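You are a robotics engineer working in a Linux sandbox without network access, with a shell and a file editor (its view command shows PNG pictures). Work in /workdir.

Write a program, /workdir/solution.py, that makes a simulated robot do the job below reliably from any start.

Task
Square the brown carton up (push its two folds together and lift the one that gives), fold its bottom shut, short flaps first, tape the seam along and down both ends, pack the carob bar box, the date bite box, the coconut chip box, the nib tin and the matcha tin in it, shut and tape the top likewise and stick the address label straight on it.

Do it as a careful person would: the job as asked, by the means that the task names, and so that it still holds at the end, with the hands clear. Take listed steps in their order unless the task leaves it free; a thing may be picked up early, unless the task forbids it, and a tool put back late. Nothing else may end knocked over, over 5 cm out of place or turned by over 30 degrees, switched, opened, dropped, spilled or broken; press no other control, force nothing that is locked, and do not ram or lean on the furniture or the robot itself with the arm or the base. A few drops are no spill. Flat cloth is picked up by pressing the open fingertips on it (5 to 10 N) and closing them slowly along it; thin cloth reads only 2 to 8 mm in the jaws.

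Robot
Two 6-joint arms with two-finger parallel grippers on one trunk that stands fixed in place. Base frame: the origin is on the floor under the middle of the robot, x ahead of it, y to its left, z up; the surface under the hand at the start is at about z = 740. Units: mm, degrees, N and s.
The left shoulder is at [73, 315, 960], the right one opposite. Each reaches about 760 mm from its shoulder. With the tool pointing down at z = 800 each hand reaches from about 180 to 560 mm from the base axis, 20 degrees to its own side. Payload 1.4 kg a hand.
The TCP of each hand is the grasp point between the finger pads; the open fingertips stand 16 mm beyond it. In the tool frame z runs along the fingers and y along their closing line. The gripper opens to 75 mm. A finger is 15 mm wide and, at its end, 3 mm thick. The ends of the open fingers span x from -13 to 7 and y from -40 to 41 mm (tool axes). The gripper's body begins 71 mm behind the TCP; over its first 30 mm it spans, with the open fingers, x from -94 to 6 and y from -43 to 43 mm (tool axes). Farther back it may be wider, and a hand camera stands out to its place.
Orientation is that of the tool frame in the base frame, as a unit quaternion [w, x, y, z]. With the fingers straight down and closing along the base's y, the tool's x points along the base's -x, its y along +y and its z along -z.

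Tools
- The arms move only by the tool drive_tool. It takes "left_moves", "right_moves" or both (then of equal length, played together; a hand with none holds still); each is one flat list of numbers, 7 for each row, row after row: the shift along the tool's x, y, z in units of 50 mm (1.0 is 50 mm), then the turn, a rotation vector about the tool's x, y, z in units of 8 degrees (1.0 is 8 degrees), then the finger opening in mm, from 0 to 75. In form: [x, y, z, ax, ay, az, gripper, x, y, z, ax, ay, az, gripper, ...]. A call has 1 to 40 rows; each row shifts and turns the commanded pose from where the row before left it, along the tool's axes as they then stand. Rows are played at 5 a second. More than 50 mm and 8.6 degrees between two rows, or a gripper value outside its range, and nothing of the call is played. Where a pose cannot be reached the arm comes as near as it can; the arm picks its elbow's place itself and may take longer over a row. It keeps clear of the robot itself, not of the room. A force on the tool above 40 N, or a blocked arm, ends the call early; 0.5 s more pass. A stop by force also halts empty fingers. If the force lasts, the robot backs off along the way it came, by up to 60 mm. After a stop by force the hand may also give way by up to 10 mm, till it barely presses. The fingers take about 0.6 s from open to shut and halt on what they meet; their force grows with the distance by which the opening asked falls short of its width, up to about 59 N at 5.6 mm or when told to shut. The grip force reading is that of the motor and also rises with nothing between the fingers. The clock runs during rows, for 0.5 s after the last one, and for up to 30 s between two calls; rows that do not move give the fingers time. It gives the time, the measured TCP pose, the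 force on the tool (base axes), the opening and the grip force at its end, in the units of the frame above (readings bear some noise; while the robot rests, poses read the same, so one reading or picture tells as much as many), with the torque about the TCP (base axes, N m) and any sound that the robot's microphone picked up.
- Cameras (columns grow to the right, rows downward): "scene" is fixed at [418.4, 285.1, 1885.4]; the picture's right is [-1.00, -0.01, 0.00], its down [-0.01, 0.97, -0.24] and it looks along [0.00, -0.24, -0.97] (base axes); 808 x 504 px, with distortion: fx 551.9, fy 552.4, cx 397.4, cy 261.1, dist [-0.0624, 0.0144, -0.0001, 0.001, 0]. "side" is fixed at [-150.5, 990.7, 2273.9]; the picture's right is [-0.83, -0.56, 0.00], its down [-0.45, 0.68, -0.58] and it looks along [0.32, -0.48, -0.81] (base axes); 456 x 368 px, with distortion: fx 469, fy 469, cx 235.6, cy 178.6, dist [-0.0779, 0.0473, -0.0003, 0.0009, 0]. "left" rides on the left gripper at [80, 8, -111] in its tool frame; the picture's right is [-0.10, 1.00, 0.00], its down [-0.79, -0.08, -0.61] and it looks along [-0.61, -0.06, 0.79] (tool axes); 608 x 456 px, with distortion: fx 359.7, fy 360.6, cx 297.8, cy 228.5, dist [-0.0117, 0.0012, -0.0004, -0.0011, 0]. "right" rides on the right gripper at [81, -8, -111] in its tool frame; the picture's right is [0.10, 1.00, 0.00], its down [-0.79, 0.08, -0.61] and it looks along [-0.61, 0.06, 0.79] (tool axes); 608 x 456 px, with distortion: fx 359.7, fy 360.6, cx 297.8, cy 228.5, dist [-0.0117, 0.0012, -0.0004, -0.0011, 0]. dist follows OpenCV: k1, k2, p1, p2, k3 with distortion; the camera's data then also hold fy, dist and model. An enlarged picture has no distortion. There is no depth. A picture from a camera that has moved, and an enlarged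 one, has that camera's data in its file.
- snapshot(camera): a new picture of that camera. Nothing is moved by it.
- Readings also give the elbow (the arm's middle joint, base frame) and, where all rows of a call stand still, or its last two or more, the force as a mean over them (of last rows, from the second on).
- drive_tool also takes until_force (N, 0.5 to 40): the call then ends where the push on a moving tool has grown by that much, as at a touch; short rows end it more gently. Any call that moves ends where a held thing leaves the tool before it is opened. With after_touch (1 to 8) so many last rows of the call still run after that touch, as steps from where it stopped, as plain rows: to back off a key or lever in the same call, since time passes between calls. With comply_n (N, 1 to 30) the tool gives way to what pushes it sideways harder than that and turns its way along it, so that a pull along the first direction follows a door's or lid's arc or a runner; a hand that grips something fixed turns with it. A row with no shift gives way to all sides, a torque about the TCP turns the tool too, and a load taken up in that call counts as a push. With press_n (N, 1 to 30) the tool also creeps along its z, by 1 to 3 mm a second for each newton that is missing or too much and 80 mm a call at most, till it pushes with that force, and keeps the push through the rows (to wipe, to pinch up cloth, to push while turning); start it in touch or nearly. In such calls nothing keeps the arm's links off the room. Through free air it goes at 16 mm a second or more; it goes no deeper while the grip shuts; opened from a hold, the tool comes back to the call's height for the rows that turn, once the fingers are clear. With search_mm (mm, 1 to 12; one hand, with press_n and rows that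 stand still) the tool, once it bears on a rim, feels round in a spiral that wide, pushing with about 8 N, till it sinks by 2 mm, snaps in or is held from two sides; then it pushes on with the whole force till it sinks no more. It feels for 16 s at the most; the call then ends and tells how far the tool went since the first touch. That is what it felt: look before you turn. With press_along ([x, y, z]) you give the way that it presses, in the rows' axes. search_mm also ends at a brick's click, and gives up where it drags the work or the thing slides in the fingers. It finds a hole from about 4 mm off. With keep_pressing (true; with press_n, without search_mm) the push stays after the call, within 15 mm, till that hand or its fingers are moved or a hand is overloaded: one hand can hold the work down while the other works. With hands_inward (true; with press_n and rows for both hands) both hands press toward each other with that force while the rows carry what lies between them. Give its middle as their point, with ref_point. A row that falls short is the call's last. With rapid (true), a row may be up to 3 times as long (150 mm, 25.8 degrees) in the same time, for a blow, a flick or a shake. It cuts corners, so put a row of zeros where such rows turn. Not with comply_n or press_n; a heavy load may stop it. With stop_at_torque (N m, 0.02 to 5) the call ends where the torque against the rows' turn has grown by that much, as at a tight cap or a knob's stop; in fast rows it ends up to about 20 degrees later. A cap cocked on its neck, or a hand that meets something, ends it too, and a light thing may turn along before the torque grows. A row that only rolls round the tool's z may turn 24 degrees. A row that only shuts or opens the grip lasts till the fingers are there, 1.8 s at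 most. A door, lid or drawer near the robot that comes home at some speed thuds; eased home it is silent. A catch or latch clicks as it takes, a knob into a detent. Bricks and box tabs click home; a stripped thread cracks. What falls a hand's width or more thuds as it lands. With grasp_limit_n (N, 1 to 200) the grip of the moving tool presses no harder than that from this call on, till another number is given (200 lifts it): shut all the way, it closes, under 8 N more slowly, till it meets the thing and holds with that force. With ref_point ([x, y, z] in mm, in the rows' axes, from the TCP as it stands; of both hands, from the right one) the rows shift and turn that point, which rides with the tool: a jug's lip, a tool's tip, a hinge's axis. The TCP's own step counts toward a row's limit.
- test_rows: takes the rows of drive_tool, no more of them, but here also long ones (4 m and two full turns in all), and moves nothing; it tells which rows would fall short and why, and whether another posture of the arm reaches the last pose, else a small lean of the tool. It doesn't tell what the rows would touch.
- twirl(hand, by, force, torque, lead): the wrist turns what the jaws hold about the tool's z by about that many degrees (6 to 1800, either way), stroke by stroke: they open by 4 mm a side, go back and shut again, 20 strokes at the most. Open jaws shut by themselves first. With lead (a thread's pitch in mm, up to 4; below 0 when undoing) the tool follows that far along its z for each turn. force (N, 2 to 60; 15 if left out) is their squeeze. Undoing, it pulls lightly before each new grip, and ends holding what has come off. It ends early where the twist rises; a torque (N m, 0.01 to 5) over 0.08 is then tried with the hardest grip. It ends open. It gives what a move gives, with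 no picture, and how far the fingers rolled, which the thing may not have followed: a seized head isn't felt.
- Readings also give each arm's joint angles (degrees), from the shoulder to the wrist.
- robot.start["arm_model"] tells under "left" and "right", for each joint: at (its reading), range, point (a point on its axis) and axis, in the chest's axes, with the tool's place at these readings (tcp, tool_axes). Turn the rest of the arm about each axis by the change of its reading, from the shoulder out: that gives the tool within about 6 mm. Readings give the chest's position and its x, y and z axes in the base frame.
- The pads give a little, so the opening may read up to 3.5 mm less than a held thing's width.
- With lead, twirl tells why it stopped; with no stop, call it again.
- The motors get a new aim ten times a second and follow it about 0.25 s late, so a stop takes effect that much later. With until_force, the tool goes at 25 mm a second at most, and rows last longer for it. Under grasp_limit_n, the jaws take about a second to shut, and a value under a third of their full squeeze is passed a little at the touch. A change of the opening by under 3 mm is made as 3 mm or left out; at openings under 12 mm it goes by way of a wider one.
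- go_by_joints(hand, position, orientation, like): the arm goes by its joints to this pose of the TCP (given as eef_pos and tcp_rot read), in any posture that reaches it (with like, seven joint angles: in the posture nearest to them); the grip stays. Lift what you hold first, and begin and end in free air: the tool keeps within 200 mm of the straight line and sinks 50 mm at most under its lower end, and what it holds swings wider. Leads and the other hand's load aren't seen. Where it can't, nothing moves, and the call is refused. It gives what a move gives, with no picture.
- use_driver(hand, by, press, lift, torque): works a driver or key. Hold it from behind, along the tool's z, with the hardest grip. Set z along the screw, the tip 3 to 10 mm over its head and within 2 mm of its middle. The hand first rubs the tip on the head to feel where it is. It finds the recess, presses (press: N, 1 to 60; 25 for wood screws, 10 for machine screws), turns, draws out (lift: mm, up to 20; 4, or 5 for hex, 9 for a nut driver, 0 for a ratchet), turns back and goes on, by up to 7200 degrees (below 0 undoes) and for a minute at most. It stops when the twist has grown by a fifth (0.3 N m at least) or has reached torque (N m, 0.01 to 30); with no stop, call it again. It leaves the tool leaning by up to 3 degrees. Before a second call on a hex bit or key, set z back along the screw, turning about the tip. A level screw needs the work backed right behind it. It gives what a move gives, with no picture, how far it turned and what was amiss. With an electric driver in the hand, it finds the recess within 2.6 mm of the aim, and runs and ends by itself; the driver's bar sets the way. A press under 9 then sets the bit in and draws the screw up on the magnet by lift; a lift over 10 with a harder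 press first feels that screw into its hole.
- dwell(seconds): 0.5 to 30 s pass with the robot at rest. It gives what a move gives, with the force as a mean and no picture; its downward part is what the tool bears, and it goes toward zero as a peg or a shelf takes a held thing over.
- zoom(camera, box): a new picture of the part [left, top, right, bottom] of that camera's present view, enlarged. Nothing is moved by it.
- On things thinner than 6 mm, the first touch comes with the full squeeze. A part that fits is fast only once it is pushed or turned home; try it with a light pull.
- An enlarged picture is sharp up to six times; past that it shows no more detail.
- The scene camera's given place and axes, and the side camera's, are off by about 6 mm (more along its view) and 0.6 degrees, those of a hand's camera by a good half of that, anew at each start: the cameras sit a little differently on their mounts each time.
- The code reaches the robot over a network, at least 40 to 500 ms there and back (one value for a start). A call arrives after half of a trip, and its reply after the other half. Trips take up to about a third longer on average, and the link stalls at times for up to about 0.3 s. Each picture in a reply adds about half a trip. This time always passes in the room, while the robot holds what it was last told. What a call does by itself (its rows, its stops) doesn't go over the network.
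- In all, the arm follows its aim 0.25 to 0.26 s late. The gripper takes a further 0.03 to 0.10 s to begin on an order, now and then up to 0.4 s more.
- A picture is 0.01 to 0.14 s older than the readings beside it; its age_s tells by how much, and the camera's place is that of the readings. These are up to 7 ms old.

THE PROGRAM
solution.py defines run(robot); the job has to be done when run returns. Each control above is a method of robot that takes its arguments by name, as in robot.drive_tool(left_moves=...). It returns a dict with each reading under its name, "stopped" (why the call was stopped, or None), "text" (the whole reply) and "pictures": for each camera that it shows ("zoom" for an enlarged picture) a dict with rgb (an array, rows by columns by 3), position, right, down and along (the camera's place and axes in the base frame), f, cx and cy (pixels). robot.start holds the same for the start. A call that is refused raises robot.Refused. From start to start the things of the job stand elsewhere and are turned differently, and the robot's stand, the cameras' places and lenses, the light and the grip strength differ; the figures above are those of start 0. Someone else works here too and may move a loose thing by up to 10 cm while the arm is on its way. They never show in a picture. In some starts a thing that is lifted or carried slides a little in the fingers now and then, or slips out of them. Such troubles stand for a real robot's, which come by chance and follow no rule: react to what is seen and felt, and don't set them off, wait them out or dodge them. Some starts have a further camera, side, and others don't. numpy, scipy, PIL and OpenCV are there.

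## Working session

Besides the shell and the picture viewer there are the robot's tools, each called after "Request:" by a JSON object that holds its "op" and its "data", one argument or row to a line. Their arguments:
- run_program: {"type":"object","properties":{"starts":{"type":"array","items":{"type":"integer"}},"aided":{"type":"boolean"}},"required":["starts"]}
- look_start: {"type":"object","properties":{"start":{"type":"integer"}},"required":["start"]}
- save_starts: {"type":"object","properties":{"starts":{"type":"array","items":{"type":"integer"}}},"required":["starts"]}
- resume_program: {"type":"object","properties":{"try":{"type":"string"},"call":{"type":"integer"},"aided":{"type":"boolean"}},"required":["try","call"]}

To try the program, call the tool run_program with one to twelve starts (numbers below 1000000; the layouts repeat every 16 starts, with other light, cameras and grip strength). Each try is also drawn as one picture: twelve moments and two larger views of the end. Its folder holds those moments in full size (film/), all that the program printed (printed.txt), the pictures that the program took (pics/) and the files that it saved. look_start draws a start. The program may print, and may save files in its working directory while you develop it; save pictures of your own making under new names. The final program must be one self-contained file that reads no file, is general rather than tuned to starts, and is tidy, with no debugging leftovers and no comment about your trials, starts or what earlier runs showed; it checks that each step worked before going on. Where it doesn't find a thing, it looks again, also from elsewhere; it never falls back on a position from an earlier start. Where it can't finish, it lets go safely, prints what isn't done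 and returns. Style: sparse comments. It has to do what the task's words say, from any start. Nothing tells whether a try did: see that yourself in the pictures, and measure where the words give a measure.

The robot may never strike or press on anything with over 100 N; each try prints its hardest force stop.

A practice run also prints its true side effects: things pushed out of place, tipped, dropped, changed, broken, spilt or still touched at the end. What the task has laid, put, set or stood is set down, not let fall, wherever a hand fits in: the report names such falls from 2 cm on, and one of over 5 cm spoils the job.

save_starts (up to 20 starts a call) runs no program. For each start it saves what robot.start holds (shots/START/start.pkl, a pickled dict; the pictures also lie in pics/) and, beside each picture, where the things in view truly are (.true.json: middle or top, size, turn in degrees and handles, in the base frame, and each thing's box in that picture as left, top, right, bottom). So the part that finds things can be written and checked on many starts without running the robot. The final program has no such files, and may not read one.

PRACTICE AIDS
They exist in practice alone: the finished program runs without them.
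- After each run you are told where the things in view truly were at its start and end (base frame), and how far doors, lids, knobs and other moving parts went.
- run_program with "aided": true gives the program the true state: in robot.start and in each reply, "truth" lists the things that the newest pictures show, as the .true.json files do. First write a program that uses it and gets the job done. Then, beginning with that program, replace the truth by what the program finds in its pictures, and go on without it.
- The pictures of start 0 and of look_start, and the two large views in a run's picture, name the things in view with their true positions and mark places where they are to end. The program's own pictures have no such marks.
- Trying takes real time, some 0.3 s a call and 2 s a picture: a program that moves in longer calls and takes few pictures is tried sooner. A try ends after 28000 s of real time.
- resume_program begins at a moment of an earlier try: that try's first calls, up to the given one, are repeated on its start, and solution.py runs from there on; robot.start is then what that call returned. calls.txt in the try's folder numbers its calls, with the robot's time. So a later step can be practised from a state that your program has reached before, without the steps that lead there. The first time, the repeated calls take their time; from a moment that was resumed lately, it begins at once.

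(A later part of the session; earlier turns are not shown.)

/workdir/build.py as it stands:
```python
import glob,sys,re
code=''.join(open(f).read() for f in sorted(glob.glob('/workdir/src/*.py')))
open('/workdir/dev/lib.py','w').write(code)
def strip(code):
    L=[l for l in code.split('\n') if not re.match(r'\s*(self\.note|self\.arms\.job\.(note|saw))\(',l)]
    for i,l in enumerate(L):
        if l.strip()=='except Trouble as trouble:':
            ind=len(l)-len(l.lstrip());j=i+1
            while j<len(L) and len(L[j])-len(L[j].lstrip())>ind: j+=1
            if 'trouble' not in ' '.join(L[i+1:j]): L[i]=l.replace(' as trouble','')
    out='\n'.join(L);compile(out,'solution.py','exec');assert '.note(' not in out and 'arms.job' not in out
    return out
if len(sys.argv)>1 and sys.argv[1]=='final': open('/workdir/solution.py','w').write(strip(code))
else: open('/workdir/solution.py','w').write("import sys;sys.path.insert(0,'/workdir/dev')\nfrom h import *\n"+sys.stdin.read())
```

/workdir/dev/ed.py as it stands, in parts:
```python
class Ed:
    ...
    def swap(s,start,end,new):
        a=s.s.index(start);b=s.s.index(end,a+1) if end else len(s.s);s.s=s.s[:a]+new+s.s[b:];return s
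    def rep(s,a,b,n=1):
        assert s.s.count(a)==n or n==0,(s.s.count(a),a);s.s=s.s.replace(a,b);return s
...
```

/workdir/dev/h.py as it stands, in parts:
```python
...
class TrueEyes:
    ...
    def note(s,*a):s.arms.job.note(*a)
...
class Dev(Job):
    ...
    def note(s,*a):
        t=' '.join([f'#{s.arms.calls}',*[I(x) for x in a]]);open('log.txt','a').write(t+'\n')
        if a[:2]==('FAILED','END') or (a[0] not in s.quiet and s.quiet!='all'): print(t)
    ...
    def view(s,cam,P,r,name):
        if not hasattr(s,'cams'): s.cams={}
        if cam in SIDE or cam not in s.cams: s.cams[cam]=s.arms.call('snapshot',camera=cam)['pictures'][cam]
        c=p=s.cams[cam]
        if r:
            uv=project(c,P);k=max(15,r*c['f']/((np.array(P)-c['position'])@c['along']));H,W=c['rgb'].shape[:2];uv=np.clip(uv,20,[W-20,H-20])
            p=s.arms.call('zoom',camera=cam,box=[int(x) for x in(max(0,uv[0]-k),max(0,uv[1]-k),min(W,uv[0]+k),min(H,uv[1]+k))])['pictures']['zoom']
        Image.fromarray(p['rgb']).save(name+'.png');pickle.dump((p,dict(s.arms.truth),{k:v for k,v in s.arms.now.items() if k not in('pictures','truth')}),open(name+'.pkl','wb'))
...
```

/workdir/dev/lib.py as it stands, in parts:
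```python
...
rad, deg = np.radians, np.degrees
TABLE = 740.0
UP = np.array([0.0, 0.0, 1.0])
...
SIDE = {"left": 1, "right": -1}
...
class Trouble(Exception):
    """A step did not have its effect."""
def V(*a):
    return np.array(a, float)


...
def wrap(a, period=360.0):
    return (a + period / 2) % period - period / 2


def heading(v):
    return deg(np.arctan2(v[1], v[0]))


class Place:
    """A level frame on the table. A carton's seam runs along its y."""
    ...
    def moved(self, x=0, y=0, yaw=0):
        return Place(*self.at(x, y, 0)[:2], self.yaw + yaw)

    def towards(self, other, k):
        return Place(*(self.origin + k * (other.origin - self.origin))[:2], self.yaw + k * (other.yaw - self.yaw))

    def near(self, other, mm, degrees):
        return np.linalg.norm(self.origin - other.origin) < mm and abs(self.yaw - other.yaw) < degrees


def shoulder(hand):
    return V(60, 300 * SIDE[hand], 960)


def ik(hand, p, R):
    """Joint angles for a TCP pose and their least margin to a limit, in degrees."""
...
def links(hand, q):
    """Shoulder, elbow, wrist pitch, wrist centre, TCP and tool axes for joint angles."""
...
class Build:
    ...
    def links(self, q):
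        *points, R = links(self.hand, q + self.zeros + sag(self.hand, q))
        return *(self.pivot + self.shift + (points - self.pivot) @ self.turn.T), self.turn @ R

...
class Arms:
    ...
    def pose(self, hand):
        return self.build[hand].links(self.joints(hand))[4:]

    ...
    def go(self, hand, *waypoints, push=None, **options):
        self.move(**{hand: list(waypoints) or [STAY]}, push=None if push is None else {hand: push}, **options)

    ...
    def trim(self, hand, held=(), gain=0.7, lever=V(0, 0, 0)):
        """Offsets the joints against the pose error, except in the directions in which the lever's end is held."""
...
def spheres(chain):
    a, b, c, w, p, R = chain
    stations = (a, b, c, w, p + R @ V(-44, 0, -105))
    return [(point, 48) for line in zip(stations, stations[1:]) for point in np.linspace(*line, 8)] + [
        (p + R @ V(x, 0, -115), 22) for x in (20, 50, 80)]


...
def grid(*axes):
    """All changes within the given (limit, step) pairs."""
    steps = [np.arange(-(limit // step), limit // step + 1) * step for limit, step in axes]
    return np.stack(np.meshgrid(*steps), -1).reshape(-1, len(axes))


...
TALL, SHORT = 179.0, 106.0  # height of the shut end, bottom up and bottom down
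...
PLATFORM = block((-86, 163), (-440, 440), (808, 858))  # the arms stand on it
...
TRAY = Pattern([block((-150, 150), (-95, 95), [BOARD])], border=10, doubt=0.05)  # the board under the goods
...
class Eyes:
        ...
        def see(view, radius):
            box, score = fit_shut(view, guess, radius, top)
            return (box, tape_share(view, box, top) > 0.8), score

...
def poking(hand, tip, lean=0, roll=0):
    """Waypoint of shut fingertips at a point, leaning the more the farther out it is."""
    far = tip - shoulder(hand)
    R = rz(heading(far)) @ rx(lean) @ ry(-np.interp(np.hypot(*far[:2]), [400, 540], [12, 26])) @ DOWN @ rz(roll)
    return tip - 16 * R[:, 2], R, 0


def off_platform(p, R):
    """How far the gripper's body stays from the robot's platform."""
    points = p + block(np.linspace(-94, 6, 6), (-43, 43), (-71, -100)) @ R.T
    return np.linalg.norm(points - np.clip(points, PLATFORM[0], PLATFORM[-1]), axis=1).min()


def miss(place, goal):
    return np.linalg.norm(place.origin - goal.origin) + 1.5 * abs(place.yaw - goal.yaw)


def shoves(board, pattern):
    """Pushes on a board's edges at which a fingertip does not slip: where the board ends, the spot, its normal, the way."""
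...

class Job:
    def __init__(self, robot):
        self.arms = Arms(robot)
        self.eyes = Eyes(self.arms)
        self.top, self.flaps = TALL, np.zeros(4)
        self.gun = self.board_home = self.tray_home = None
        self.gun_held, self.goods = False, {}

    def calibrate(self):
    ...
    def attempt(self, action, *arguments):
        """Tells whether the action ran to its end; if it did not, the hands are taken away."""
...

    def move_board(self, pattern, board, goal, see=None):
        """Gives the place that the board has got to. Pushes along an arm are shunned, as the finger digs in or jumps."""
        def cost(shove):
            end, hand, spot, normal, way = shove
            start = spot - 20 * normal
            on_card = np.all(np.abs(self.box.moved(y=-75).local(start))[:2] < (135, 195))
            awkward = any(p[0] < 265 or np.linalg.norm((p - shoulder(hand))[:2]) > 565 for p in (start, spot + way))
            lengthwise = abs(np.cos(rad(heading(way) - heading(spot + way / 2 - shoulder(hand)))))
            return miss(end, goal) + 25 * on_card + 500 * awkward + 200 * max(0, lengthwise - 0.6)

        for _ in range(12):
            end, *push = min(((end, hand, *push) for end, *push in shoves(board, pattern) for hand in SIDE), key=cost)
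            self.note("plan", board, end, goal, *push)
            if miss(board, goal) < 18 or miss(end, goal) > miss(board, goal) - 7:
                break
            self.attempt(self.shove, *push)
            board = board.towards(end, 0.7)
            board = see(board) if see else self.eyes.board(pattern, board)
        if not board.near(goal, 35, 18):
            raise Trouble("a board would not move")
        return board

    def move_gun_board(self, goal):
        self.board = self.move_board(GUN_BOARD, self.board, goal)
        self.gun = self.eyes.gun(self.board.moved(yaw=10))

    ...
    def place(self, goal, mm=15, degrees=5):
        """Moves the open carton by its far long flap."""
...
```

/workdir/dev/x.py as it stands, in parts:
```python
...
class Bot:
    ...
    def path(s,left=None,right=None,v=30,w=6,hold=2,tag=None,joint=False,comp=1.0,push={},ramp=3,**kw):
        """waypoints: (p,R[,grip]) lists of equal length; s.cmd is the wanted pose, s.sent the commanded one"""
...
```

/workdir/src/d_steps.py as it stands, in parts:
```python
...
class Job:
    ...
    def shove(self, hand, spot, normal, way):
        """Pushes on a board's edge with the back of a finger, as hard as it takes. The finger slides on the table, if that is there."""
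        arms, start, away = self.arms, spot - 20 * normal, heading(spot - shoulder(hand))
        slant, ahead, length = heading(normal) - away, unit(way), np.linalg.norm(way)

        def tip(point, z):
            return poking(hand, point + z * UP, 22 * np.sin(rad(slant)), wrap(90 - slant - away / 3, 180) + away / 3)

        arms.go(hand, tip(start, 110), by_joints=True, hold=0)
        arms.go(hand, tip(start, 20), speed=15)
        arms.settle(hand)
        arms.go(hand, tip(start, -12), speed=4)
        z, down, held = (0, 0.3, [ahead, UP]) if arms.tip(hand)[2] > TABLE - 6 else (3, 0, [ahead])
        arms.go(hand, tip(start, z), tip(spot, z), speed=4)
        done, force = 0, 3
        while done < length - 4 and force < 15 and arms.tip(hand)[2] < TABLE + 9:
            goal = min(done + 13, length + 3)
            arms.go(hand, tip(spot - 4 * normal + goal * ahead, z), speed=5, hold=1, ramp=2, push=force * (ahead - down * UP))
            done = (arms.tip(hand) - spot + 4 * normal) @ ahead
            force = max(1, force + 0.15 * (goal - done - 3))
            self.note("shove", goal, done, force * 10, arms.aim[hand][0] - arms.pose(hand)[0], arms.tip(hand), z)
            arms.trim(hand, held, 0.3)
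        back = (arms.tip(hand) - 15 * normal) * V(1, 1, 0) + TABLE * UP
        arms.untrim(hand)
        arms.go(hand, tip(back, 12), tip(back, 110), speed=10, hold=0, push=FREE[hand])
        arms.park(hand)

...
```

```bash
cd /workdir && cp -r src src_old8 && sed -n 1,176p src/a_geometry.py | grep -n "class Place" -A52 && grep -n "^def grid" -A8 src/*.py && grep -n "GUN_BOARD =" src/*.py && cat dev/ed.py
```

```text
65:class Place:
66-    """A level frame on the table. A carton's seam runs along its y."""
67-
68-    def __init__(self, x, y, yaw):
69-        self.origin, self.yaw, self.axes = V(x, y, TABLE), float(yaw), rz(yaw)
70-
71-    def numbers(self):
72-        return V(*self.origin[:2], self.yaw)
73-
74-    def at(self, x, y, z):
75-        return self.origin + self.axes @ V(x, y, z)
76-
77-    def local(self, p):
78-        return (p - self.origin) @ self.axes
79-
80-    def tip(self, x, y, z, attitude, grip=None):
81-        """Waypoint that puts the fingertips at a point of this frame."""
82-        R = self.axes @ attitude
83-        return self.at(x, y, z) - 16 * R[:, 2], R, grip
84-
85-    def moved(self, x=0, y=0, yaw=0):
86-        return Place(*self.at(x, y, 0)[:2], self.yaw + yaw)
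87-
88-    def towards(self, other, k):
89-        return Place(*(self.origin + k * (other.origin - self.origin))[:2], self.yaw + k * (other.yaw - self.yaw))
90-
91-    def near(self, other, mm, degrees):
92-        return np.linalg.norm(self.origin - other.origin) < mm and abs(self.yaw - other.yaw) < degrees
93-
94-
95-def shoulder(hand):
96-    return V(60, 300 * SIDE[hand], 960)
97-
98-
99-def ik(hand, p, R):
100-    """Joint angles for a TCP pose and their least margin to a limit, in degrees."""
101-    s = SIDE[hand]
102-    w = p - R @ V(44, 0, 166.3) - shoulder(hand)
103-    yaw = heading(w)
104-    N = rz(-yaw) @ R @ DOWN
105-    lean = deg(np.arcsin(np.clip(-N[1, 2], -1, 1)))
106-    pitch = deg(np.arctan2(N[0, 2], N[2, 2]))
107-    roll = deg(np.arctan2(N[1, 0], N[1, 1]))
108-    r = np.hypot(w[0], w[1]) - 20 + 74 * np.sin(rad(pitch))
109-    h = w[2] + 74 * np.cos(rad(pitch))
110-    span = np.hypot(r, h)
111-    d = np.clip(span, 20, 516.2)
112-    q2 = deg(np.arctan2(r, h) - np.arccos((d * d + 264 ** 2 - 252.24 ** 2) / (2 * 264 * d)))
113-    q3 = deg(np.arccos((d * d - 264 ** 2 - 252.24 ** 2) / (2 * 264 * 252.24))) + 13.76
114-    q = V(-s * yaw, q2, q3, wrap(pitch + 180 - q2 - q3), 90 + s * lean, s * roll)
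115-    return q, min(np.min(q - LOW), np.min(HIGH - q), (512 - span) / 1.5)
116-
117-
src/c1_view.py:217:def grid(*axes):
src/c1_view.py-218-    """All changes within the given (limit, step) pairs."""
src/c1_view.py-219-    steps = [np.arange(-(limit // step), limit // step + 1) * step for limit, step in axes]
src/c1_view.py-220-    return np.stack(np.meshgrid(*steps), -1).reshape(-1, len(axes))
src/c1_view.py-221-
src/c1_view.py-222-
src/c1_view.py-223-def flat_lines():
src/c1_view.py-224-    def height(y):
src/c1_view.py-225-        return np.interp(y, [-40, 110], [12.6, 7.2])
src/c2_eyes.py:10:GUN_BOARD = Pattern([block((-165, 165), (-85, 85), [BOARD])], border=10)
class Ed:
    def __init__(s,p): s.p='/workdir/'+p;s.s=open(s.p).read()
    def swap(s,start,end,new):
        a=s.s.index(start);b=s.s.index(end,a+1) if end else len(s.s);s.s=s.s[:a]+new+s.s[b:];return s
    def rep(s,a,b,n=1):
        assert s.s.count(a)==n or n==0,(s.s.count(a),a);s.s=s.s.replace(a,b);return s
    def __enter__(s): return s
    def __exit__(s,t,*a):
        if t is None: open(s.p,'w').write(s.s)
```

```bash
cd /workdir && python - <<'E'
import sys;sys.path.insert(0,'dev')
from ed import Ed
with Ed('src/d_steps.py') as e:
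    e.swap('def miss(place, goal):','class Job:','''def shoves(pattern):
    """Pushes on a board's edges at which a fingertip does not slip, as complex numbers in the board's frame."""
    length, width, _ = np.abs(pattern.solids[0][0])
    side, lever, slant, by = (grid((2, 1), (0.8, 0.2), (48, 12), (45, 15)) + V(0, 0, 0, 60)).T
    normal = 1j ** side
    arm = normal * np.where(side % 2, 1j * lever * length - width, 1j * lever * width - length)
    way = normal * by * np.exp(1j * rad(slant))
    spin = (arm.conj() * way).imag / (95 ** 2 + abs(arm) ** 2)
    shift = way - 1j * spin * arm
    return np.array([arm, normal, way, shift, np.exp(1j * spin)])[:, (abs(np.angle(shift / normal)) < rad(28)) & (side > -2)]


def next_shove(pattern, board, goal, carton, penalty):
    """The first of the two pushes that best take a board to its goal, or None if it gains too little.

    Pushes that start at the carton cost the penalty. Those along an arm are shunned, as the finger digs in or jumps.
    """
    arm, normal, way, shift, spin = shoves(pattern)
    here, there, box = (V(complex(*place.origin[:2]), np.exp(1j * rad(place.yaw))) for place in (board, goal, carton))

    def miss(at, turn):
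        return abs(at - there[0]) + 1.5 * deg(abs(np.angle(turn / there[1])))

    def pushes(at, turn):
        start, end = at + turn * (arm - 20 * normal), at + turn * (arm + way)
        off = (start - box[0]) / box[1]
        toll = 10 + penalty * ((abs(off.real) < 150) & (abs(off.imag) < 195)) + 500 * (np.minimum(start.real, end.real) < 252)
        tolls = []
        for hand in SIDE:
            a, b = (point - complex(*shoulder(hand)[:2]) for point in (start, end))
            lengthwise = abs(np.cos(np.angle(turn * way / (a + b))))
            tolls.append(toll + 500 * (np.maximum(abs(a), abs(b)) > 565) + 150 * np.maximum(0, lengthwise - 0.4))
        return np.array(tolls), at + turn * shift, turn * spin

    tolls, at, turn = pushes(*here)
    later, *ends = pushes(at[:, None], turn[:, None])
    cost = tolls + 0.2 * miss(at, turn) + 0.8 * np.minimum(miss(at, turn), (later.min(0) + miss(*ends)).min(1))
    hand, i = np.unravel_index(cost.argmin(), cost.shape)
    if cost.min() < miss(*here) - 5:
        end = board.moved(shift[i].real, shift[i].imag, deg(np.angle(spin[i])))
        spot, *directions = (board.axes @ V(z[i].real, z[i].imag, 0) for z in (arm, normal, way))
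        return end, list(SIDE)[hand], board.origin + spot, *directions


''')
    e.swap('    def move_board(self','    def move_gun_board','''    def move_board(self, pattern, board, goal, see=None):
        """Gives the place that the board has got to."""
        carton = (self.box, 500) if self.top == SHORT else (self.box.moved(y=-75), 25)
        for _ in range(12):
            plan = not board.near(goal, 16, 8) and next_shove(pattern, board, goal, *carton)
            if not plan:
                break
            self.note("plan", board, goal, *plan)
            self.attempt(self.shove, *plan[1:])
            board = board.towards(plan[0], 0.7)
            board = see(board) if see else self.eyes.board(pattern, board)
        if not board.near(goal, 35, 18):
            raise Trouble("a board would not move")
        return board

''')
E
grep -n "^def V" -A3 src/a_geometry.py; python build.py </dev/null
cat > dev/p6.py <<'E'
from d import *
import lib,time
from lib import *
def I(p): return '%d,%d,%d'%(*p.origin[:2],p.yaw)
def plan(pattern,board,goal,*carton):
    for i in range(9):
        t=time.time();c=not board.near(goal,16,8) and next_shove(pattern,board,goal,*carton)
        if not c: break
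        end,hand,spot,normal,way=c
        print('  ',hand,I(end),'spot',spot[:2].round(),'way',way[:2].round(),'slant %d'%wrap(heading(way)-heading(spot+way/2-shoulder(hand))),'n %d'%wrap(heading(way)-heading(normal)),'%.1fs'%(time.time()-t))
        board=end
    print('  at',I(board),'goal',I(goal));return board
for name,home,x,y,box in(('14',Place(419,-38,-44),144,84,Place(265,-224,-23)),('11',Place(425,-30,-44),144,123,Place(256,-236,-66))):
    goal=home.moved(-x,y,32);print(name,I(goal))
    b=plan(TRAY,home,goal,box.moved(y=-75),25)
    print(' back');plan(TRAY,b,home,Place(323,-252,57),500)
print('14 real');plan(TRAY,Place(372,117,-13),Place(419,-38,-44),Place(323,-252,57),500)
plan(TRAY,Place(353,-39,-37),Place(419,-38,-44),Place(323,-252,57),500)
E
cd dev && python p6.py
```

```text
26:def V(*a):
27-    return np.array(a, float)
28-
29-
14 373,122,-12Traceback (most recent call last):
  File "/workdir/dev/p6.py", line 15, in <module>
    b=plan(TRAY,home,goal,box.moved(y=-75),25)
  File "/workdir/dev/p6.py", line 7, in plan
    t=time.time();c=not board.near(goal,16,8) and next_shove(pattern,board,goal,*carton)
                                                  ~~~~~~~~~~^^^^^^^^^^^^^^^^^^^^^^^^^^^^
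  File "/workdir/dev/lib.py", line 1183, in next_shove
    here, there, box = (V(complex(*place.origin[:2]), np.exp(1j * rad(place.yaw))) for place in (board, goal, carton))
    ^^^^^^^^^^^^^^^^
  File "/workdir/dev/lib.py", line 1183, in <genexpr>
    here, there, box = (V(complex(*place.origin[:2]), np.exp(1j * rad(place.yaw))) for place in (board, goal, carton))
                        ~^^^^^^^^^^^^^^^^^^^^^^^^^^^^^^^^^^^^^^^^^^^^^^^^^^^^^^^^^
  File "/workdir/dev/lib.py", line 27, in V
    return np.array(a, float)
           ~~~~~~~~^^^^^^^^^^
TypeError: float() argument must be a string or a real number, not 'complex'
```

```bash
cd /workdir && python - <<'E'
import sys;sys.path.insert(0,'dev')
from ed import Ed
with Ed('src/d_steps.py') as e:
    e.rep("(V(complex(*place.origin[:2]), np.exp(1j * rad(place.yaw))) for place","((complex(*place.origin[:2]), np.exp(1j * rad(place.yaw))) for place")
E
python build.py </dev/null; cd dev && python p6.py
```

```text
14 373,122,-12
   right 356,28,-29 spot [ 540. -129.] way [-39.  97.] slant 86 n -24 0.9s
   left 374,118,-12 spot [362. -84.] way [51. 92.] slant 106 n 0 0.4s
  at 374,118,-12 goal 373,122,-12
 back
   left 359,50,-38 spot [454. 198.] way [  21. -103.] slant -57 n 24 0.4s
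   right 416,-36,-42 spot [278. 189.] way [ 67. -81.] slant -111 n -12 0.4s
  at 416,-36,-42 goal 419,-38,-44
11 406,158,-12
   right 392,52,-28 spot [ 507. -162.] way [  4. 105.] slant 64 n -48 0.5s
   left 409,142,-11 spot [400. -59.] way [50. 92.] slant 102 n 0 0.4s
  at 409,142,-11 goal 406,158,-12
 back
   left 379,67,-33 spot [488. 224.] way [   1. -105.] slant -72 n 12 0.4s
   right 443,-14,-37 spot [286. 198.] way [ 74. -75.] slant -105 n -12 0.4s
   left 426,-29,-43 spot [549.  24.] way [-13. -27.] slant -84 n 12 0.4s
  at 426,-29,-43 goal 425,-30,-44
14 real
   left 356,50,-38 spot [452. 196.] way [  20. -103.] slant -57 n 24 0.3s
   right 412,-37,-43 spot [275. 189.] way [ 66. -82.] slant -111 n -12 0.5s
  at 412,-37,-43 goal 419,-38,-44
   right 374,-67,-44 spot [279. 112.] way [ 41. -19.] slant -84 n 12 0.3s
   right 449,-140,-44 spot [267.  37.] way [ 75. -73.] slant -95 n 0 0.3s
   right 414,-41,-45 spot [ 504. -300.] way [-39.  98.] slant 105 n -24 0.4s
  at 414,-41,-45 goal 419,-38,-44
```

```bash
cd /workdir && sed -n 355,506p src/c2_eyes.py; grep -n "def see_board" -A16 src/c2_eyes.py; grep -h "grey board" runs/1[0-4]*/log.txt | awk '{print $7}' | sort | uniq -c | tr '\n' ' '
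```

```text
                return Place(*places[end])

    def nearest(self, wish, points):
        """The place near the wished one at which the points have room."""
        places = wish.numbers() + grid((45, 3), (60, 3), (0, 1))
        shortfall = np.maximum(22 - self.least(self.space, places, points), 0)
        return Place(*places[np.argmin(4 * shortfall + np.linalg.norm(places - wish.numbers(), axis=1))])


class Eyes:
    def __init__(self, arms):
        self.arms = arms
        pictures = arms.robot.start.get("pictures", {})
        self.fixed = {name: View(pictures[name]) for name in ("scene", "side") if name in pictures}
        self.shift, self.missed = {name: np.zeros(3) for name in self.fixed}, None

    def look(self, camera, around=None, radius=0):
        arms, box = self.arms, None
        if around is not None:
            whole = self.fixed[camera]
            centre, half = whole.project(around - self.shift[camera]), radius * whole.scale(around)
            half = np.minimum(half * whole.size / whole.size[1], whole.size / 2)
            centre = np.clip(centre, half, whole.size - half)
            box = [int(v) for v in (*(centre - half), *(centre + half))]
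        reply = arms.call("zoom", camera=camera, box=box) if box else arms.call("snapshot", camera=camera)
        view = View(reply["pictures"]["zoom" if box else camera])
        if camera in SIDE:
            view.position, view.axes = arms.build[camera].camera(arms.joints(camera), *view.given)
        else:
            view.position = view.position + self.shift[camera]
            view.hide(PLATFORM)
        for h in SIDE:
            view.cover(arms.build[h].links(arms.joints(h)), arms.width(h), own=h == camera)
        return view

    def from_hand(self, target):
        """A view of the target from the nearer hand, held high."""
        hand = "left" if target[1] > 0 else "right"
        away, poses = heading(target - shoulder(hand)), []
        for r, swing, pitch, roll in grid((30, 30), (20, 20), (20, 5), (100, 25)) + V(270, 0, 20, 0):
            p, R = shoulder(hand) + rz(away + swing) @ V(r, 0, 60), rz(away + swing) @ ry(-pitch) @ DOWN @ rz(roll)
            off_centre = np.linalg.norm(unit((target - p) @ R - V(80, 0, -111)) - V(-0.39, 0, 0.92))
            poses.append((off_centre + (300 - r + 2 * abs(swing) + abs(roll)) / 1500 + (ik(hand, p, R)[1] < 2), p, R))
        self.arms.go(hand, (*min(poses, key=lambda pose: pose[0])[1:], None), by_joints=True, hold=4)
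        view = self.look(hand)
        self.arms.park(hand)
        return view

    def seek(self, what, see, around, size, radius, least):
        """Looks for a thing near where it should be, then farther afield and from elsewhere."""
        wide = max(radius, 130)
        for camera, r in (("scene", radius), *((camera, wide) for camera in self.fixed), (None, wide)):
            view = self.look(camera, around, size + r) if camera else self.from_hand(around)
            found, score = see(view, r)
            self.arms.job.saw(what, camera, view, found, score, least)
            if score > least:
                return found
        raise Trouble(f"the {what} was not found")

    def below(self, hand, see, guess, least):
        """Where a hand that is about to take a thing sees it. Missed twice in one place, it is only hard to see from there."""
        view = self.look(hand)
        found, score = see(view, guess, 45)
        self.arms.job.saw("below", hand, view, found, score, least, guess)
        if score > least:
            return found
        missed, self.missed = self.missed, guess
        if missed and missed.near(guess, 15, 360):
            return guess
        raise Trouble("it is not where it was")

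    def clear_the_view(self):
        """Chooses resting places from which the arms hide little of the table."""
        eye = self.fixed["scene"].position
        table = block(np.linspace(220, 640, 8), np.linspace(-570, 420, 16), (TABLE + 30,))
        points = np.vstack([table, block(np.linspace(270, 560, 6), np.linspace(-170, 150, 6), (TABLE + 250,))])
        rays = (points - eye) / np.linalg.norm(points - eye, axis=1)[:, None]
        for h, s in SIDE.items():
            def hidden(pose):
                centres, radii = zip(*spheres(links(h, ik(h, *pose)[0])))
                return (np.linalg.norm(np.cross((centres - eye)[:, None], rays), axis=2) < V(*radii)[:, None] + 15).any(0).sum()

            places = [(a, shoulder(h) + rz(s * a) @ V(r, 0, 60)) for r in (235, 195, 160) for a in (12, 30, 50, 70)]
            poses = [(p, rz(s * a) @ ry(-15) @ DOWN) for a, p in places if p[1] > -445]
            self.arms.rest[h] = min(poses, key=hidden)

    def flat(self, guess, radius=30):
        return self.seek("flat carton", lambda view, r: find_flat(view, guess.moved(y=-40), r), guess.at(0, -75, 10), 190, radius, 0.58)

    def first_flat(self):
        """Finds the carton; its size tells how far off the cameras are, and the scene camera sets the frame for all."""
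        flat = self.flat(self.flat(Place(420, -20, 0), 330))
        for camera in self.fixed:
            view = self.look(camera, flat.at(0, -75, 10), 230)
            seen, score, excess = fit_flat(view, flat, 45, 2, scaled=True)
            if score > 0.58:
                self.shift[camera] += excess * (seen.origin - view.position) + flat.origin - seen.origin
        return flat

    def calibrate(self, hand, flat):
        """Learns the arm's build from what its camera sees of the flat carton."""
        arms, shots = self.arms, []
        for pose in vantages(hand, np.maximum(flat.at(0, -75, 10), V(290, 100 * SIDE[hand] - 300, 0)), 10):
            arms.go(hand, pose, by_joints=True, speed=45, spin=8, hold=3)
            shots.append((arms.joints(hand), self.look(hand)))
        arms.park(hand)
        for _ in range(2):
            for q, view in shots:
                view.position, view.axes = arms.build[hand].camera(q, *view.given)
            sightings = [(q, view, *lines) for q, view in shots if (lines := sight_flat(view, flat))]
            arms.build[hand] = fit_build(hand, sightings)
            self.arms.job.note("build", hand, len(sightings), arms.build[hand].numbers)
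        arms.by_joints(hand, *arms.rest[hand])
        return len(sightings) >= 6

    def tube(self, guess):
        return self.seek("opened carton", lambda view, r: fit_tube(view, guess, r), guess.at(0, 0, 90), 160, 45, 0.6)

    def box(self, guess, top, likely):
        """Place of the standing carton, how far it is out of square, and the angles of its flaps."""
        return self.seek("carton", lambda view, r: fit_box(view, guess, r, top, likely), guess.at(0, 0, 0.7 * top), 145, 42, 0.74)

    def shut(self, guess, top):
        """Place of the shut carton, and whether tape shows along its seam."""
        def see(view, radius):
            box, score = fit_shut(view, guess, radius, top)
            return (box, tape_share(view, box, top) > 0.8), score

        return self.seek("shut carton", see, guess.at(0, 0, 0.7 * top), 145, 42, 0.68)

    def gun(self, guess, radius=40):
        try:
            return self.seek("tape gun", lambda view, r: see_gun(view, guess, r), guess.at(0, 0, 50), 150, radius, 0.55)
        except Trouble:
            if radius > 200:
                raise
            return self.gun(self.gun(guess, 330))

    def board(self, pattern, guess):
        return self.seek("grey board", lambda view, r: see_board(view, pattern, guess, r), guess.at(0, 0, BOARD), 170, 80, 0.5)

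    def good(self, name, guess, radius=70):
        return self.seek(name, lambda view, r: see_good(view, name, guess, r), guess.at(0, 0, 40), 60, radius, 0.5)

    def label(self, guess, radius=70, height=FEEDER):
        return self.seek("address label", lambda view, r: see_label(view, guess, r, height), guess.at(0, 0, height), 70, radius, 0.6)

    def label_gone(self, place):
        view = self.look("scene", place.at(0, 0, FEEDER), 110)
        found, score = see_label(view, place, 20)
        self.arms.job.saw("address label", "scene", view, found, score, 0.5)
        return score < 0.5
38:def see_board(view, pattern, guess, radius):
39-    """Only what lies within the table's outline counts, as a board may overhang a floor that is as grey."""
40-    wood = cv2.morphologyEx(view.brown.astype(np.uint8), cv2.MORPH_OPEN, np.ones((9, 9)))
41-    if wood.any():
42-        view.open *= cv2.fillConvexPoly(np.zeros_like(wood), cv2.convexHull(cv2.findNonZero(wood)), 1)
43-    return pattern.find(view, 1 - view.brown.astype(np.float32), guess, radius, 20)
44-
45-
46-def see_label(view, guess, radius, height=FEEDER):
47-    """The label's x points from its overhanging end to the feeder."""
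48-    light = cv2.morphologyEx(view.colour[..., 0], cv2.MORPH_CLOSE, np.ones((int(4 * view.scale(guess.origin)) | 1,) * 2))
49-    level = np.median(light[view.brown]) if view.brown.any() else np.median(light)
50-    white = np.clip((light - level + 0.5) / 0.6, 0, 1) * np.clip((0.8 * view.wood - np.abs(view.colour[..., 1])) / 0.12, 0, 1)
51-    pattern = Pattern([block((-57, 57), (-38, 38), [height])], border=12)
52-    place, score = pattern.find(view, white.astype(np.float32), guess, radius, 90 if radius > 60 else 20)
53-    away = heading(place.origin - shoulder("right"))
54-    return Place(*place.origin[:2], wrap(place.yaw - away, 180) + away), score
      1 0.40       1 0.41       1 0.44       1 0.47       3 0.49       2 0.51       2 0.52       8 0.53       3 0.54       2 0.55       2 0.57       1 0.58       1 0.60       3 0.61       1 0.62       1 0.64       3 0.67       1 0.72       7 0.73       1 0.74       4 0.75       3 0.76       3 0.77       1 0.78       3 0.79       4 0.80       4 0.81       7 0.82      11 0.83       2 0.84       4 0.85       2 0.88       9 0.91       2 0.95       6 0.96       8 0.97       6 0.98 
```

```bash
cd /workdir && python - <<'E'
import sys;sys.path.insert(0,'dev')
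from ed import Ed
with Ed('src/d_steps.py') as e:
    e.rep("board.towards(plan[0], 0.7)","board.towards(plan[0], 0.6)")
    e.swap("        z, down, held = (0, 0.3","        back = (arms.tip(hand) - 15","""        floor = arms.tip(hand)[2] - TABLE
        z, held = (0, [ahead, UP]) if floor > -6 else (3, [ahead])
        arms.go(hand, tip(start, z), tip(spot, z), speed=4)
        done, force = 0, 3
        while done < length - 4 and force < 15 and (rise := arms.tip(hand)[2] - TABLE - max(floor, z)) < 9:
            goal, down = min(done + 13, length + 3), 0.3 * force * (floor > -6) + np.clip(0.6 * (rise - 1), 0, 4)
            arms.go(hand, tip(spot - 4 * normal + goal * ahead, z), speed=5, hold=1, ramp=2, push=force * ahead - down * UP)
            done = (arms.tip(hand) - spot + 4 * normal) @ ahead
            force = max(1, force + 0.15 * (goal - done - 3))
            self.note("shove", goal, done, force * 10, arms.aim[hand][0] - arms.pose(hand)[0], arms.tip(hand), floor)
            arms.trim(hand, held, 0.3)
""")
E
python build.py <<'E'
def run(robot):
    j=Dev(robot)
    j.do('tray_back')
    j.view('scene',j.tray_home.at(0,0,0),300,'end')
E
```

```text
(no output)
```

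Request:
{"op": "resume_program", "data": {
  "try": "148_start14",
  "call": 874,
  "aided": true
}}

```text
start 14: the program ran to its end; ended at 2321 s after 331 calls; force stops 0; side effects: goods board was pushed out of place; picture: runs/152_start14/film.png
truly, at the start (base frame, mm): brown carton middle [274.0, -226.0, 742.0], turned -114.0 degrees; carob bar box middle [350.0, 38.0, 764.0], turned -134.0 degrees; brown carton inside top [233.0, -208.0, 818.0], turned -114.0 degrees; date bite box middle [408.0, -18.0, 766.0], turned -134.0 degrees; coconut chip box middle [461.0, -70.0, 766.0], turned -134.0 degrees; nib tin middle [544.0, -88.0, 767.0], turned -134.0 degrees; matcha tin middle [482.0, -153.0, 767.0], turned -134.0 degrees; address label middle [230.0, -723.0, 815.0], turned -146.0 degrees; brown carton back top flap middle [294.0, -399.0, 751.0], turned to 0.0 degrees (shut 90.0, open 0.0); brown carton back wall middle [213.0, -363.0, 751.0], turned to 178.0 degrees (shut 90.0, open 0.0); brown carton back bottom flap middle [132.0, -326.0, 751.0], turned to 0.0 degrees (shut 90.0, open 0.0); brown carton front top flap middle [355.0, -262.0, 742.0], turned to 0.0 degrees (shut 90.0, open 0.0); brown carton left top flap middle [366.0, -228.0, 748.0], turned to 0.0 degrees (shut 90.0, open 0.0); brown carton left wall middle [288.0, -194.0, 748.0], turned to 2.0 degrees (shut 90.0, open 0.0); brown carton front bottom flap middle [193.0, -190.0, 742.0], turned to 0.0 degrees (shut 90.0, open 0.0); brown carton left bottom flap middle [211.0, -159.0, 748.0], turned to 0.0 degrees (shut 90.0, open 0.0)
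truly, at the end (base frame, mm): brown carton middle [291.0, -319.0, 792.0], turned 147.0 degrees; address label middle [311.0, -281.0, 845.0], turned -122.0 degrees; brown carton front top flap middle [311.0, -287.0, 843.0], turned to 90.2 degrees (shut 90.0, open 0.0); brown carton right top flap middle [270.0, -215.0, 839.0], turned to 89.9 degrees (shut 90.0, open 0.0); brown carton left top flap middle [394.0, -294.0, 839.0], turned to 89.9 degrees (shut 90.0, open 0.0); brown carton back top flap middle [352.0, -222.0, 843.0], turned to 90.2 degrees (shut 90.0, open 0.0); brown carton right wall middle [238.0, -194.0, 792.0], turned to 89.6 degrees (shut 90.0, open 0.0); red tape gun middle [-33.0, -584.0, 777.0], turned -17.0 degrees; brown carton left wall middle [426.0, -315.0, 792.0], turned to 89.6 degrees (shut 90.0, open 0.0); tape gun board middle [-26.0, -586.0, 744.0], turned -117.0 degrees; carton leaflet middle [476.0, -540.0, 873.0], turned -141.0 degrees; brown carton back wall middle [373.0, -190.0, 792.0], turned to 90.4 degrees (shut 90.0, open 0.0); label feeder middle [244.0, -744.0, 777.0], turned -146.0 degrees
truly, parts that move: brown carton back top flap turns from 90 (shut) to 0 (open) degrees: 0 at the start, 0 to 90.2 on the way, 90.2 at the end; brown carton back wall turns from 90 (shut) to 0 (open) degrees: 178 at the start, 90.4 to 178 on the way, 90.4 at the end; brown carton back bottom flap turns from 90 (shut) to 0 (open) degrees: 0 at the start, 0 to 0 on the way, 0 at the end; brown carton front top flap turns from 90 (shut) to 0 (open) degrees: 0 at the start, 0 to 90.2 on the way, 90.2 at the end; brown carton left top flap turns from 90 (shut) to 0 (open) degrees: 0 at the start, 0 to 89.9 on the way, 89.9 at the end;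 brown carton left wall turns from 90 (shut) to 0 (open) degrees: 2 at the start, 2 to 89.6 on the way, 89.6 at the end; brown carton front bottom flap turns from 90 (shut) to 0 (open) degrees: 0 at the start, 0 to 0 on the way, 0 at the end; brown carton left bottom flap turns from 90 (shut) to 0 (open) degrees: 0 at the start, 0 to 0 on the way, 0 at the end
s far as the arm can: row 1 (row 1: the arm would meet the robot's body; short by 14.0 mm and 1.0 degrees)
#1158 ## right hand out of reach, approached as far as the arm can: row 1 (row 1: the arm would meet the robot's body; short by 13.0 mm and 1.0 degrees)
#1160 ## right hand out of reach, approached as far as the arm can: row 1 (row 1: the arm would meet the robot's body; short by 13.0 mm and 1.0 degrees)
#1162 shove 13 25 10 -4,12,-3 283,182,743 54
#1163 shove 38 34 11 -1,-6,-10 298,184,750 54
#1164 shove 47 47 10 -5,-6,-10 309,177,750 54
#1165 shove 60 53 15 0,-9,-10 312,171,750 54
#1166 shove 66 57 25 2,-10,-9 314,168,749 54
#1167 shove 70 71 19 -3,-1,-10 322,156,750 54
#1168 shove 84 80 20 1,-4,-10 328,149,750 54
#1169 shove 93 93 15 -1,-1,-10 336,139,750 54
#1170 shove 106 101 19 3,-4,-10 341,133,750 54
#1171 shove 108 107 16 1,-1,-10 345,128,750 54
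#1175 saw grey board scene 357,56,-34 0.94 err -4,0,0
#1175 plan 357,56,-34 419,-38,-44 412,-29,-41 right 275,203,740 1,-1,0 73,-75,0
#1177 ## right hand out of reach, approached as far as the arm can: row 4 (row 4: the arm would meet the robot's body; short by 3.0 mm and 0.0 degrees)
#1179 ## right hand out of reach, approached as far as the arm can: row 1 (row 1: the arm would meet the robot's body; short by 16.0 mm and 1.0 degrees)
#1182 ## right hand out of reach, approached as far as the arm can: row 1 (row 1: the arm would meet the robot's body; short by 9.0 mm and 1.0 degrees)
#1184 ## right hand out of reach, approached as far as the arm can: row 1 (row 1: the arm would meet the robot's body; short by 12.0 mm and 1.0 degrees)
#1186 ## right hand out of reach, approached as far as the arm can: row 1 (row 1: the arm would meet the robot's body; short by 12.0 mm and 1.0 degrees)
#1188 ## right hand out of reach, approached as far as the arm can: row 1 (row 1: the arm would meet the robot's body; short by 11.0 mm and 1.0 degrees)
#1190 shove 13 25 10 -4,11,-4 285,184,744 55
#1191 shove 38 34 11 -1,-6,-10 299,184,750 55
#1192 shove 47 41 16 -1,-8,-10 305,180,750 55
#1193 shove 54 52 14 -3,-6,-10 312,172,750 55
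#1194 shove 65 57 21 1,-9,-10 316,168,750 55
#1195 shove 70 70 17 -3,-3,-10 323,157,750 55
#1196 shove 83 77 21 2,-6,-10 328,152,750 55
#1197 shove 90 90 18 -1,-2,-9 335,142,750 55
#1198 shove 103 99 18 2,-3,-9 341,134,749 55
#1199 shove 108 103 21 3,-4,-10 344,131,750 55
#1203 saw grey board scene 357,56,-34 0.94 err -4,-1,0
#1203 FAILED END a board would not move ['tray_back', 'move_board']
```

```bash
cd /workdir && head -40 runs/152_start14/log.txt | cut -c1-150; grep -n "PLATFORM =" src/*.py; grep -n "def spheres" -A14 src/*.py
```

```text
#874 plan 372,117,-13 419,-38,-44 357,50,-39 left 451,197,740 0,-1,0 21,-103,0
#880 shove 13 14 24 -7,0,-5 462,189,748 -10
#881 shove 27 23 25 -4,-4,3 462,179,740 -10
#882 shove 36 34 24 -5,-3,-1 465,169,744 -10
#883 shove 47 46 21 -6,-2,-3 467,157,746 -10
#884 shove 59 55 22 -4,-4,0 468,148,743 -10
#885 shove 68 65 23 -2,-4,-2 468,138,744 -10
#886 shove 78 74 23 -2,-4,-1 469,128,744 -10
#887 shove 87 85 22 -2,-3,-2 471,118,745 -10
#888 shove 98 96 22 1,-2,-1 471,107,744 -10
#889 shove 108 108 17 0,0,-1 474,95,745 -10
#893 saw grey board scene 356,55,-33 0.94 err -4,-1,1
#893 plan 356,55,-33 419,-38,-44 413,-29,-40 right 271,200,740 1,-1,0 74,-74,0
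#895 ## right hand out of reach, approached as far as the arm can: row 4 (row 4: the arm would meet the robot's body; short by 3.0 mm and 0.0 degrees)
#897 ## right hand out of reach, approached as far as the arm can: row 1 (row 1: the arm would meet the robot's body; short by 17.0 mm and 1.0 degrees
#900 ## right hand out of reach, approached as far as the arm can: row 1 (row 1: the arm would meet the robot's body; short by 8.0 mm and 1.0 degrees)
#902 ## right hand out of reach, approached as far as the arm can: row 1 (row 1: the arm would meet the robot's body; short by 11.0 mm and 1.0 degrees
#904 ## right hand out of reach, approached as far as the arm can: row 1 (row 1: the arm would meet the robot's body; short by 11.0 mm and 1.0 degrees
#906 ## right hand out of reach, approached as far as the arm can: row 1 (row 1: the arm would meet the robot's body; short by 9.0 mm and 1.0 degrees)
#908 ## right hand out of reach, approached as far as the arm can: row 1 (row 1: the arm would meet the robot's body; short by 15.0 mm and 2.0 degrees
#910 ## right hand out of reach, approached as far as the arm can: row 1 (row 1: the arm would meet the robot's body; short by 14.0 mm and 1.0 degrees
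#911 shove 13 -16 69 0,0,0 252,209,795 57
#912 shove -3 36 10 -21,32,5 288,171,735 57
#913 shove 49 46 11 -5,-10,-10 308,178,750 57
#914 shove 59 50 19 -1,-12,-10 311,175,750 57
#915 shove 63 56 25 -1,-10,-9 313,169,750 57
#916 shove 69 70 19 -2,-1,-9 319,155,749 57
#917 shove 83 87 10 -4,1,-10 331,143,750 57
#918 shove 100 95 13 2,-5,-9 336,137,749 57
#919 shove 108 108 10 1,1,-10 343,126,749 57
#923 saw grey board scene 356,56,-33 0.94 err -4,-1,1
#923 plan 356,56,-33 419,-38,-44 412,-29,-40 right 272,201,740 1,-1,0 74,-74,0
#925 ## right hand out of reach, approached as far as the arm can: row 4 (row 4: the arm would meet the robot's body; short by 3.0 mm and 0.0 degrees)
#927 ## right hand out of reach, approached as far as the arm can: row 1 (row 1: the arm would meet the robot's body; short by 18.0 mm and 1.0 degrees
#930 ## right hand out of reach, approached as far as the arm can: row 1 (row 1: the arm would meet the robot's body; short by 6.0 mm and 0.0 degrees)
#932 ## right hand out of reach, approached as far as the arm can: row 1 (row 1: the arm would meet the robot's body; short by 5.0 mm and 0.0 degrees)
#934 ## right hand out of reach, approached as far as the arm can: row 1 (row 1: the arm would meet the robot's body; short by 8.0 mm and 1.0 degrees)
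#936 ## right hand out of reach, approached as far as the arm can: row 1 (row 1: the arm would meet the robot's body; short by 6.0 mm and 0.0 degrees)
#938 shove 13 24 10 -5,10,0 283,184,740 58
#939 shove 37 34 10 -3,-7,-9 297,184,750 58
src/c2_eyes.py:8:PLATFORM = block((-86, 163), (-440, 440), (808, 858))  # the arms stand on it
src/c1_view.py:87:def spheres(chain):
src/c1_view.py-88-    a, b, c, w, p, R = chain
src/c1_view.py-89-    stations = (a, b, c, w, p + R @ V(-44, 0, -105))
src/c1_view.py-90-    return [(point, 48) for line in zip(stations, stations[1:]) for point in np.linspace(*line, 8)] + [
src/c1_view.py-91-        (p + R @ V(x, 0, -115), 22) for x in (20, 50, 80)]
src/c1_view.py-92-
src/c1_view.py-93-
src/c1_view.py-94-def block(xs, ys, zs):
src/c1_view.py-95-    return V(*[(x, y, z) for x in xs for y in ys for z in zs])
src/c1_view.py-96-
src/c1_view.py-97-
src/c1_view.py-98-def drum(x, y, radius, zs):
src/c1_view.py-99-    return V(*[(x + radius * np.cos(a), y + radius * np.sin(a), z) for a in rad(np.arange(0, 360, 15)) for z in zs])
src/c1_view.py-100-
src/c1_view.py-101-
```

```bash
cd /workdir/dev && cat > p7.py <<'E'
from d import *
from lib import *
def clear(hand,p,R):
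    c,r=map(np.array,zip(*spheres(links(hand,ik(hand,p,R)[0]))))
    d=np.linalg.norm(c-np.clip(c,PLATFORM[0],PLATFORM[-1]),axis=1)-r
    return d.min().round(),d.argmin(),off_platform(p,R).round()
def tip(hand,pt,nh,L):
    away=heading(pt-shoulder(hand));slant=nh-away
    return poking(hand,pt,L*np.sin(rad(slant)),wrap(90-slant-away/3,180)+away/3)
for z in(797,740):
  for L in(22,15,8,0):
    print(z,L,clear('right',*tip('right',V(254,211,z),-33,L)[:2]),clear('right',*tip('right',V(263,124,z),-37,L)[:2]))
print(clear('right',*tip('right',V(283,182,743),-33,22)[:2]))
E
python p7.py
```

```text
797 22 (np.float64(-11.0), np.int64(34), np.float64(14.0)) (np.float64(3.0), np.int64(34), np.float64(25.0))
797 15 (np.float64(-3.0), np.int64(34), np.float64(21.0)) (np.float64(11.0), np.int64(34), np.float64(33.0))
797 8 (np.float64(5.0), np.int64(34), np.float64(31.0)) (np.float64(19.0), np.int64(34), np.float64(43.0))
797 0 (np.float64(15.0), np.int64(34), np.float64(42.0)) (np.float64(29.0), np.int64(34), np.float64(54.0))
740 22 (np.float64(-20.0), np.int64(34), np.float64(0.0)) (np.float64(-18.0), np.int64(34), np.float64(12.0))
740 15 (np.float64(-11.0), np.int64(34), np.float64(10.0)) (np.float64(-9.0), np.int64(34), np.float64(22.0))
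740 8 (np.float64(-3.0), np.int64(34), np.float64(20.0)) (np.float64(1.0), np.int64(34), np.float64(32.0))
740 0 (np.float64(8.0), np.int64(34), np.float64(34.0)) (np.float64(13.0), np.int64(34), np.float64(46.0))
(np.float64(6.0), np.int64(34), np.float64(27.0))
```

```bash
cd /workdir && python - <<'E'
import sys;sys.path.insert(0,'dev')
from ed import Ed
with Ed('src/d_steps.py') as e:
    e.rep("""            return poking(hand, point + z * UP, 22 * np.sin(rad(slant)), wrap(90 - slant - away / 3, 180) + away / 3)
""","""            lean = np.interp(point[0], [255, 305], [0, 22]) * np.sin(rad(slant))  # upright beside the platform
            return poking(hand, point + z * UP, lean, wrap(90 - slant - away / 3, 180) + away / 3)
""")
E
python build.py <<'E'
def run(robot):
    j=Dev(robot);j.quiet=('##',)
    j.do('tray_back')
    j.view('scene',j.tray_home.at(0,0,0),300,'end')
E
```

```text
(no output)
```

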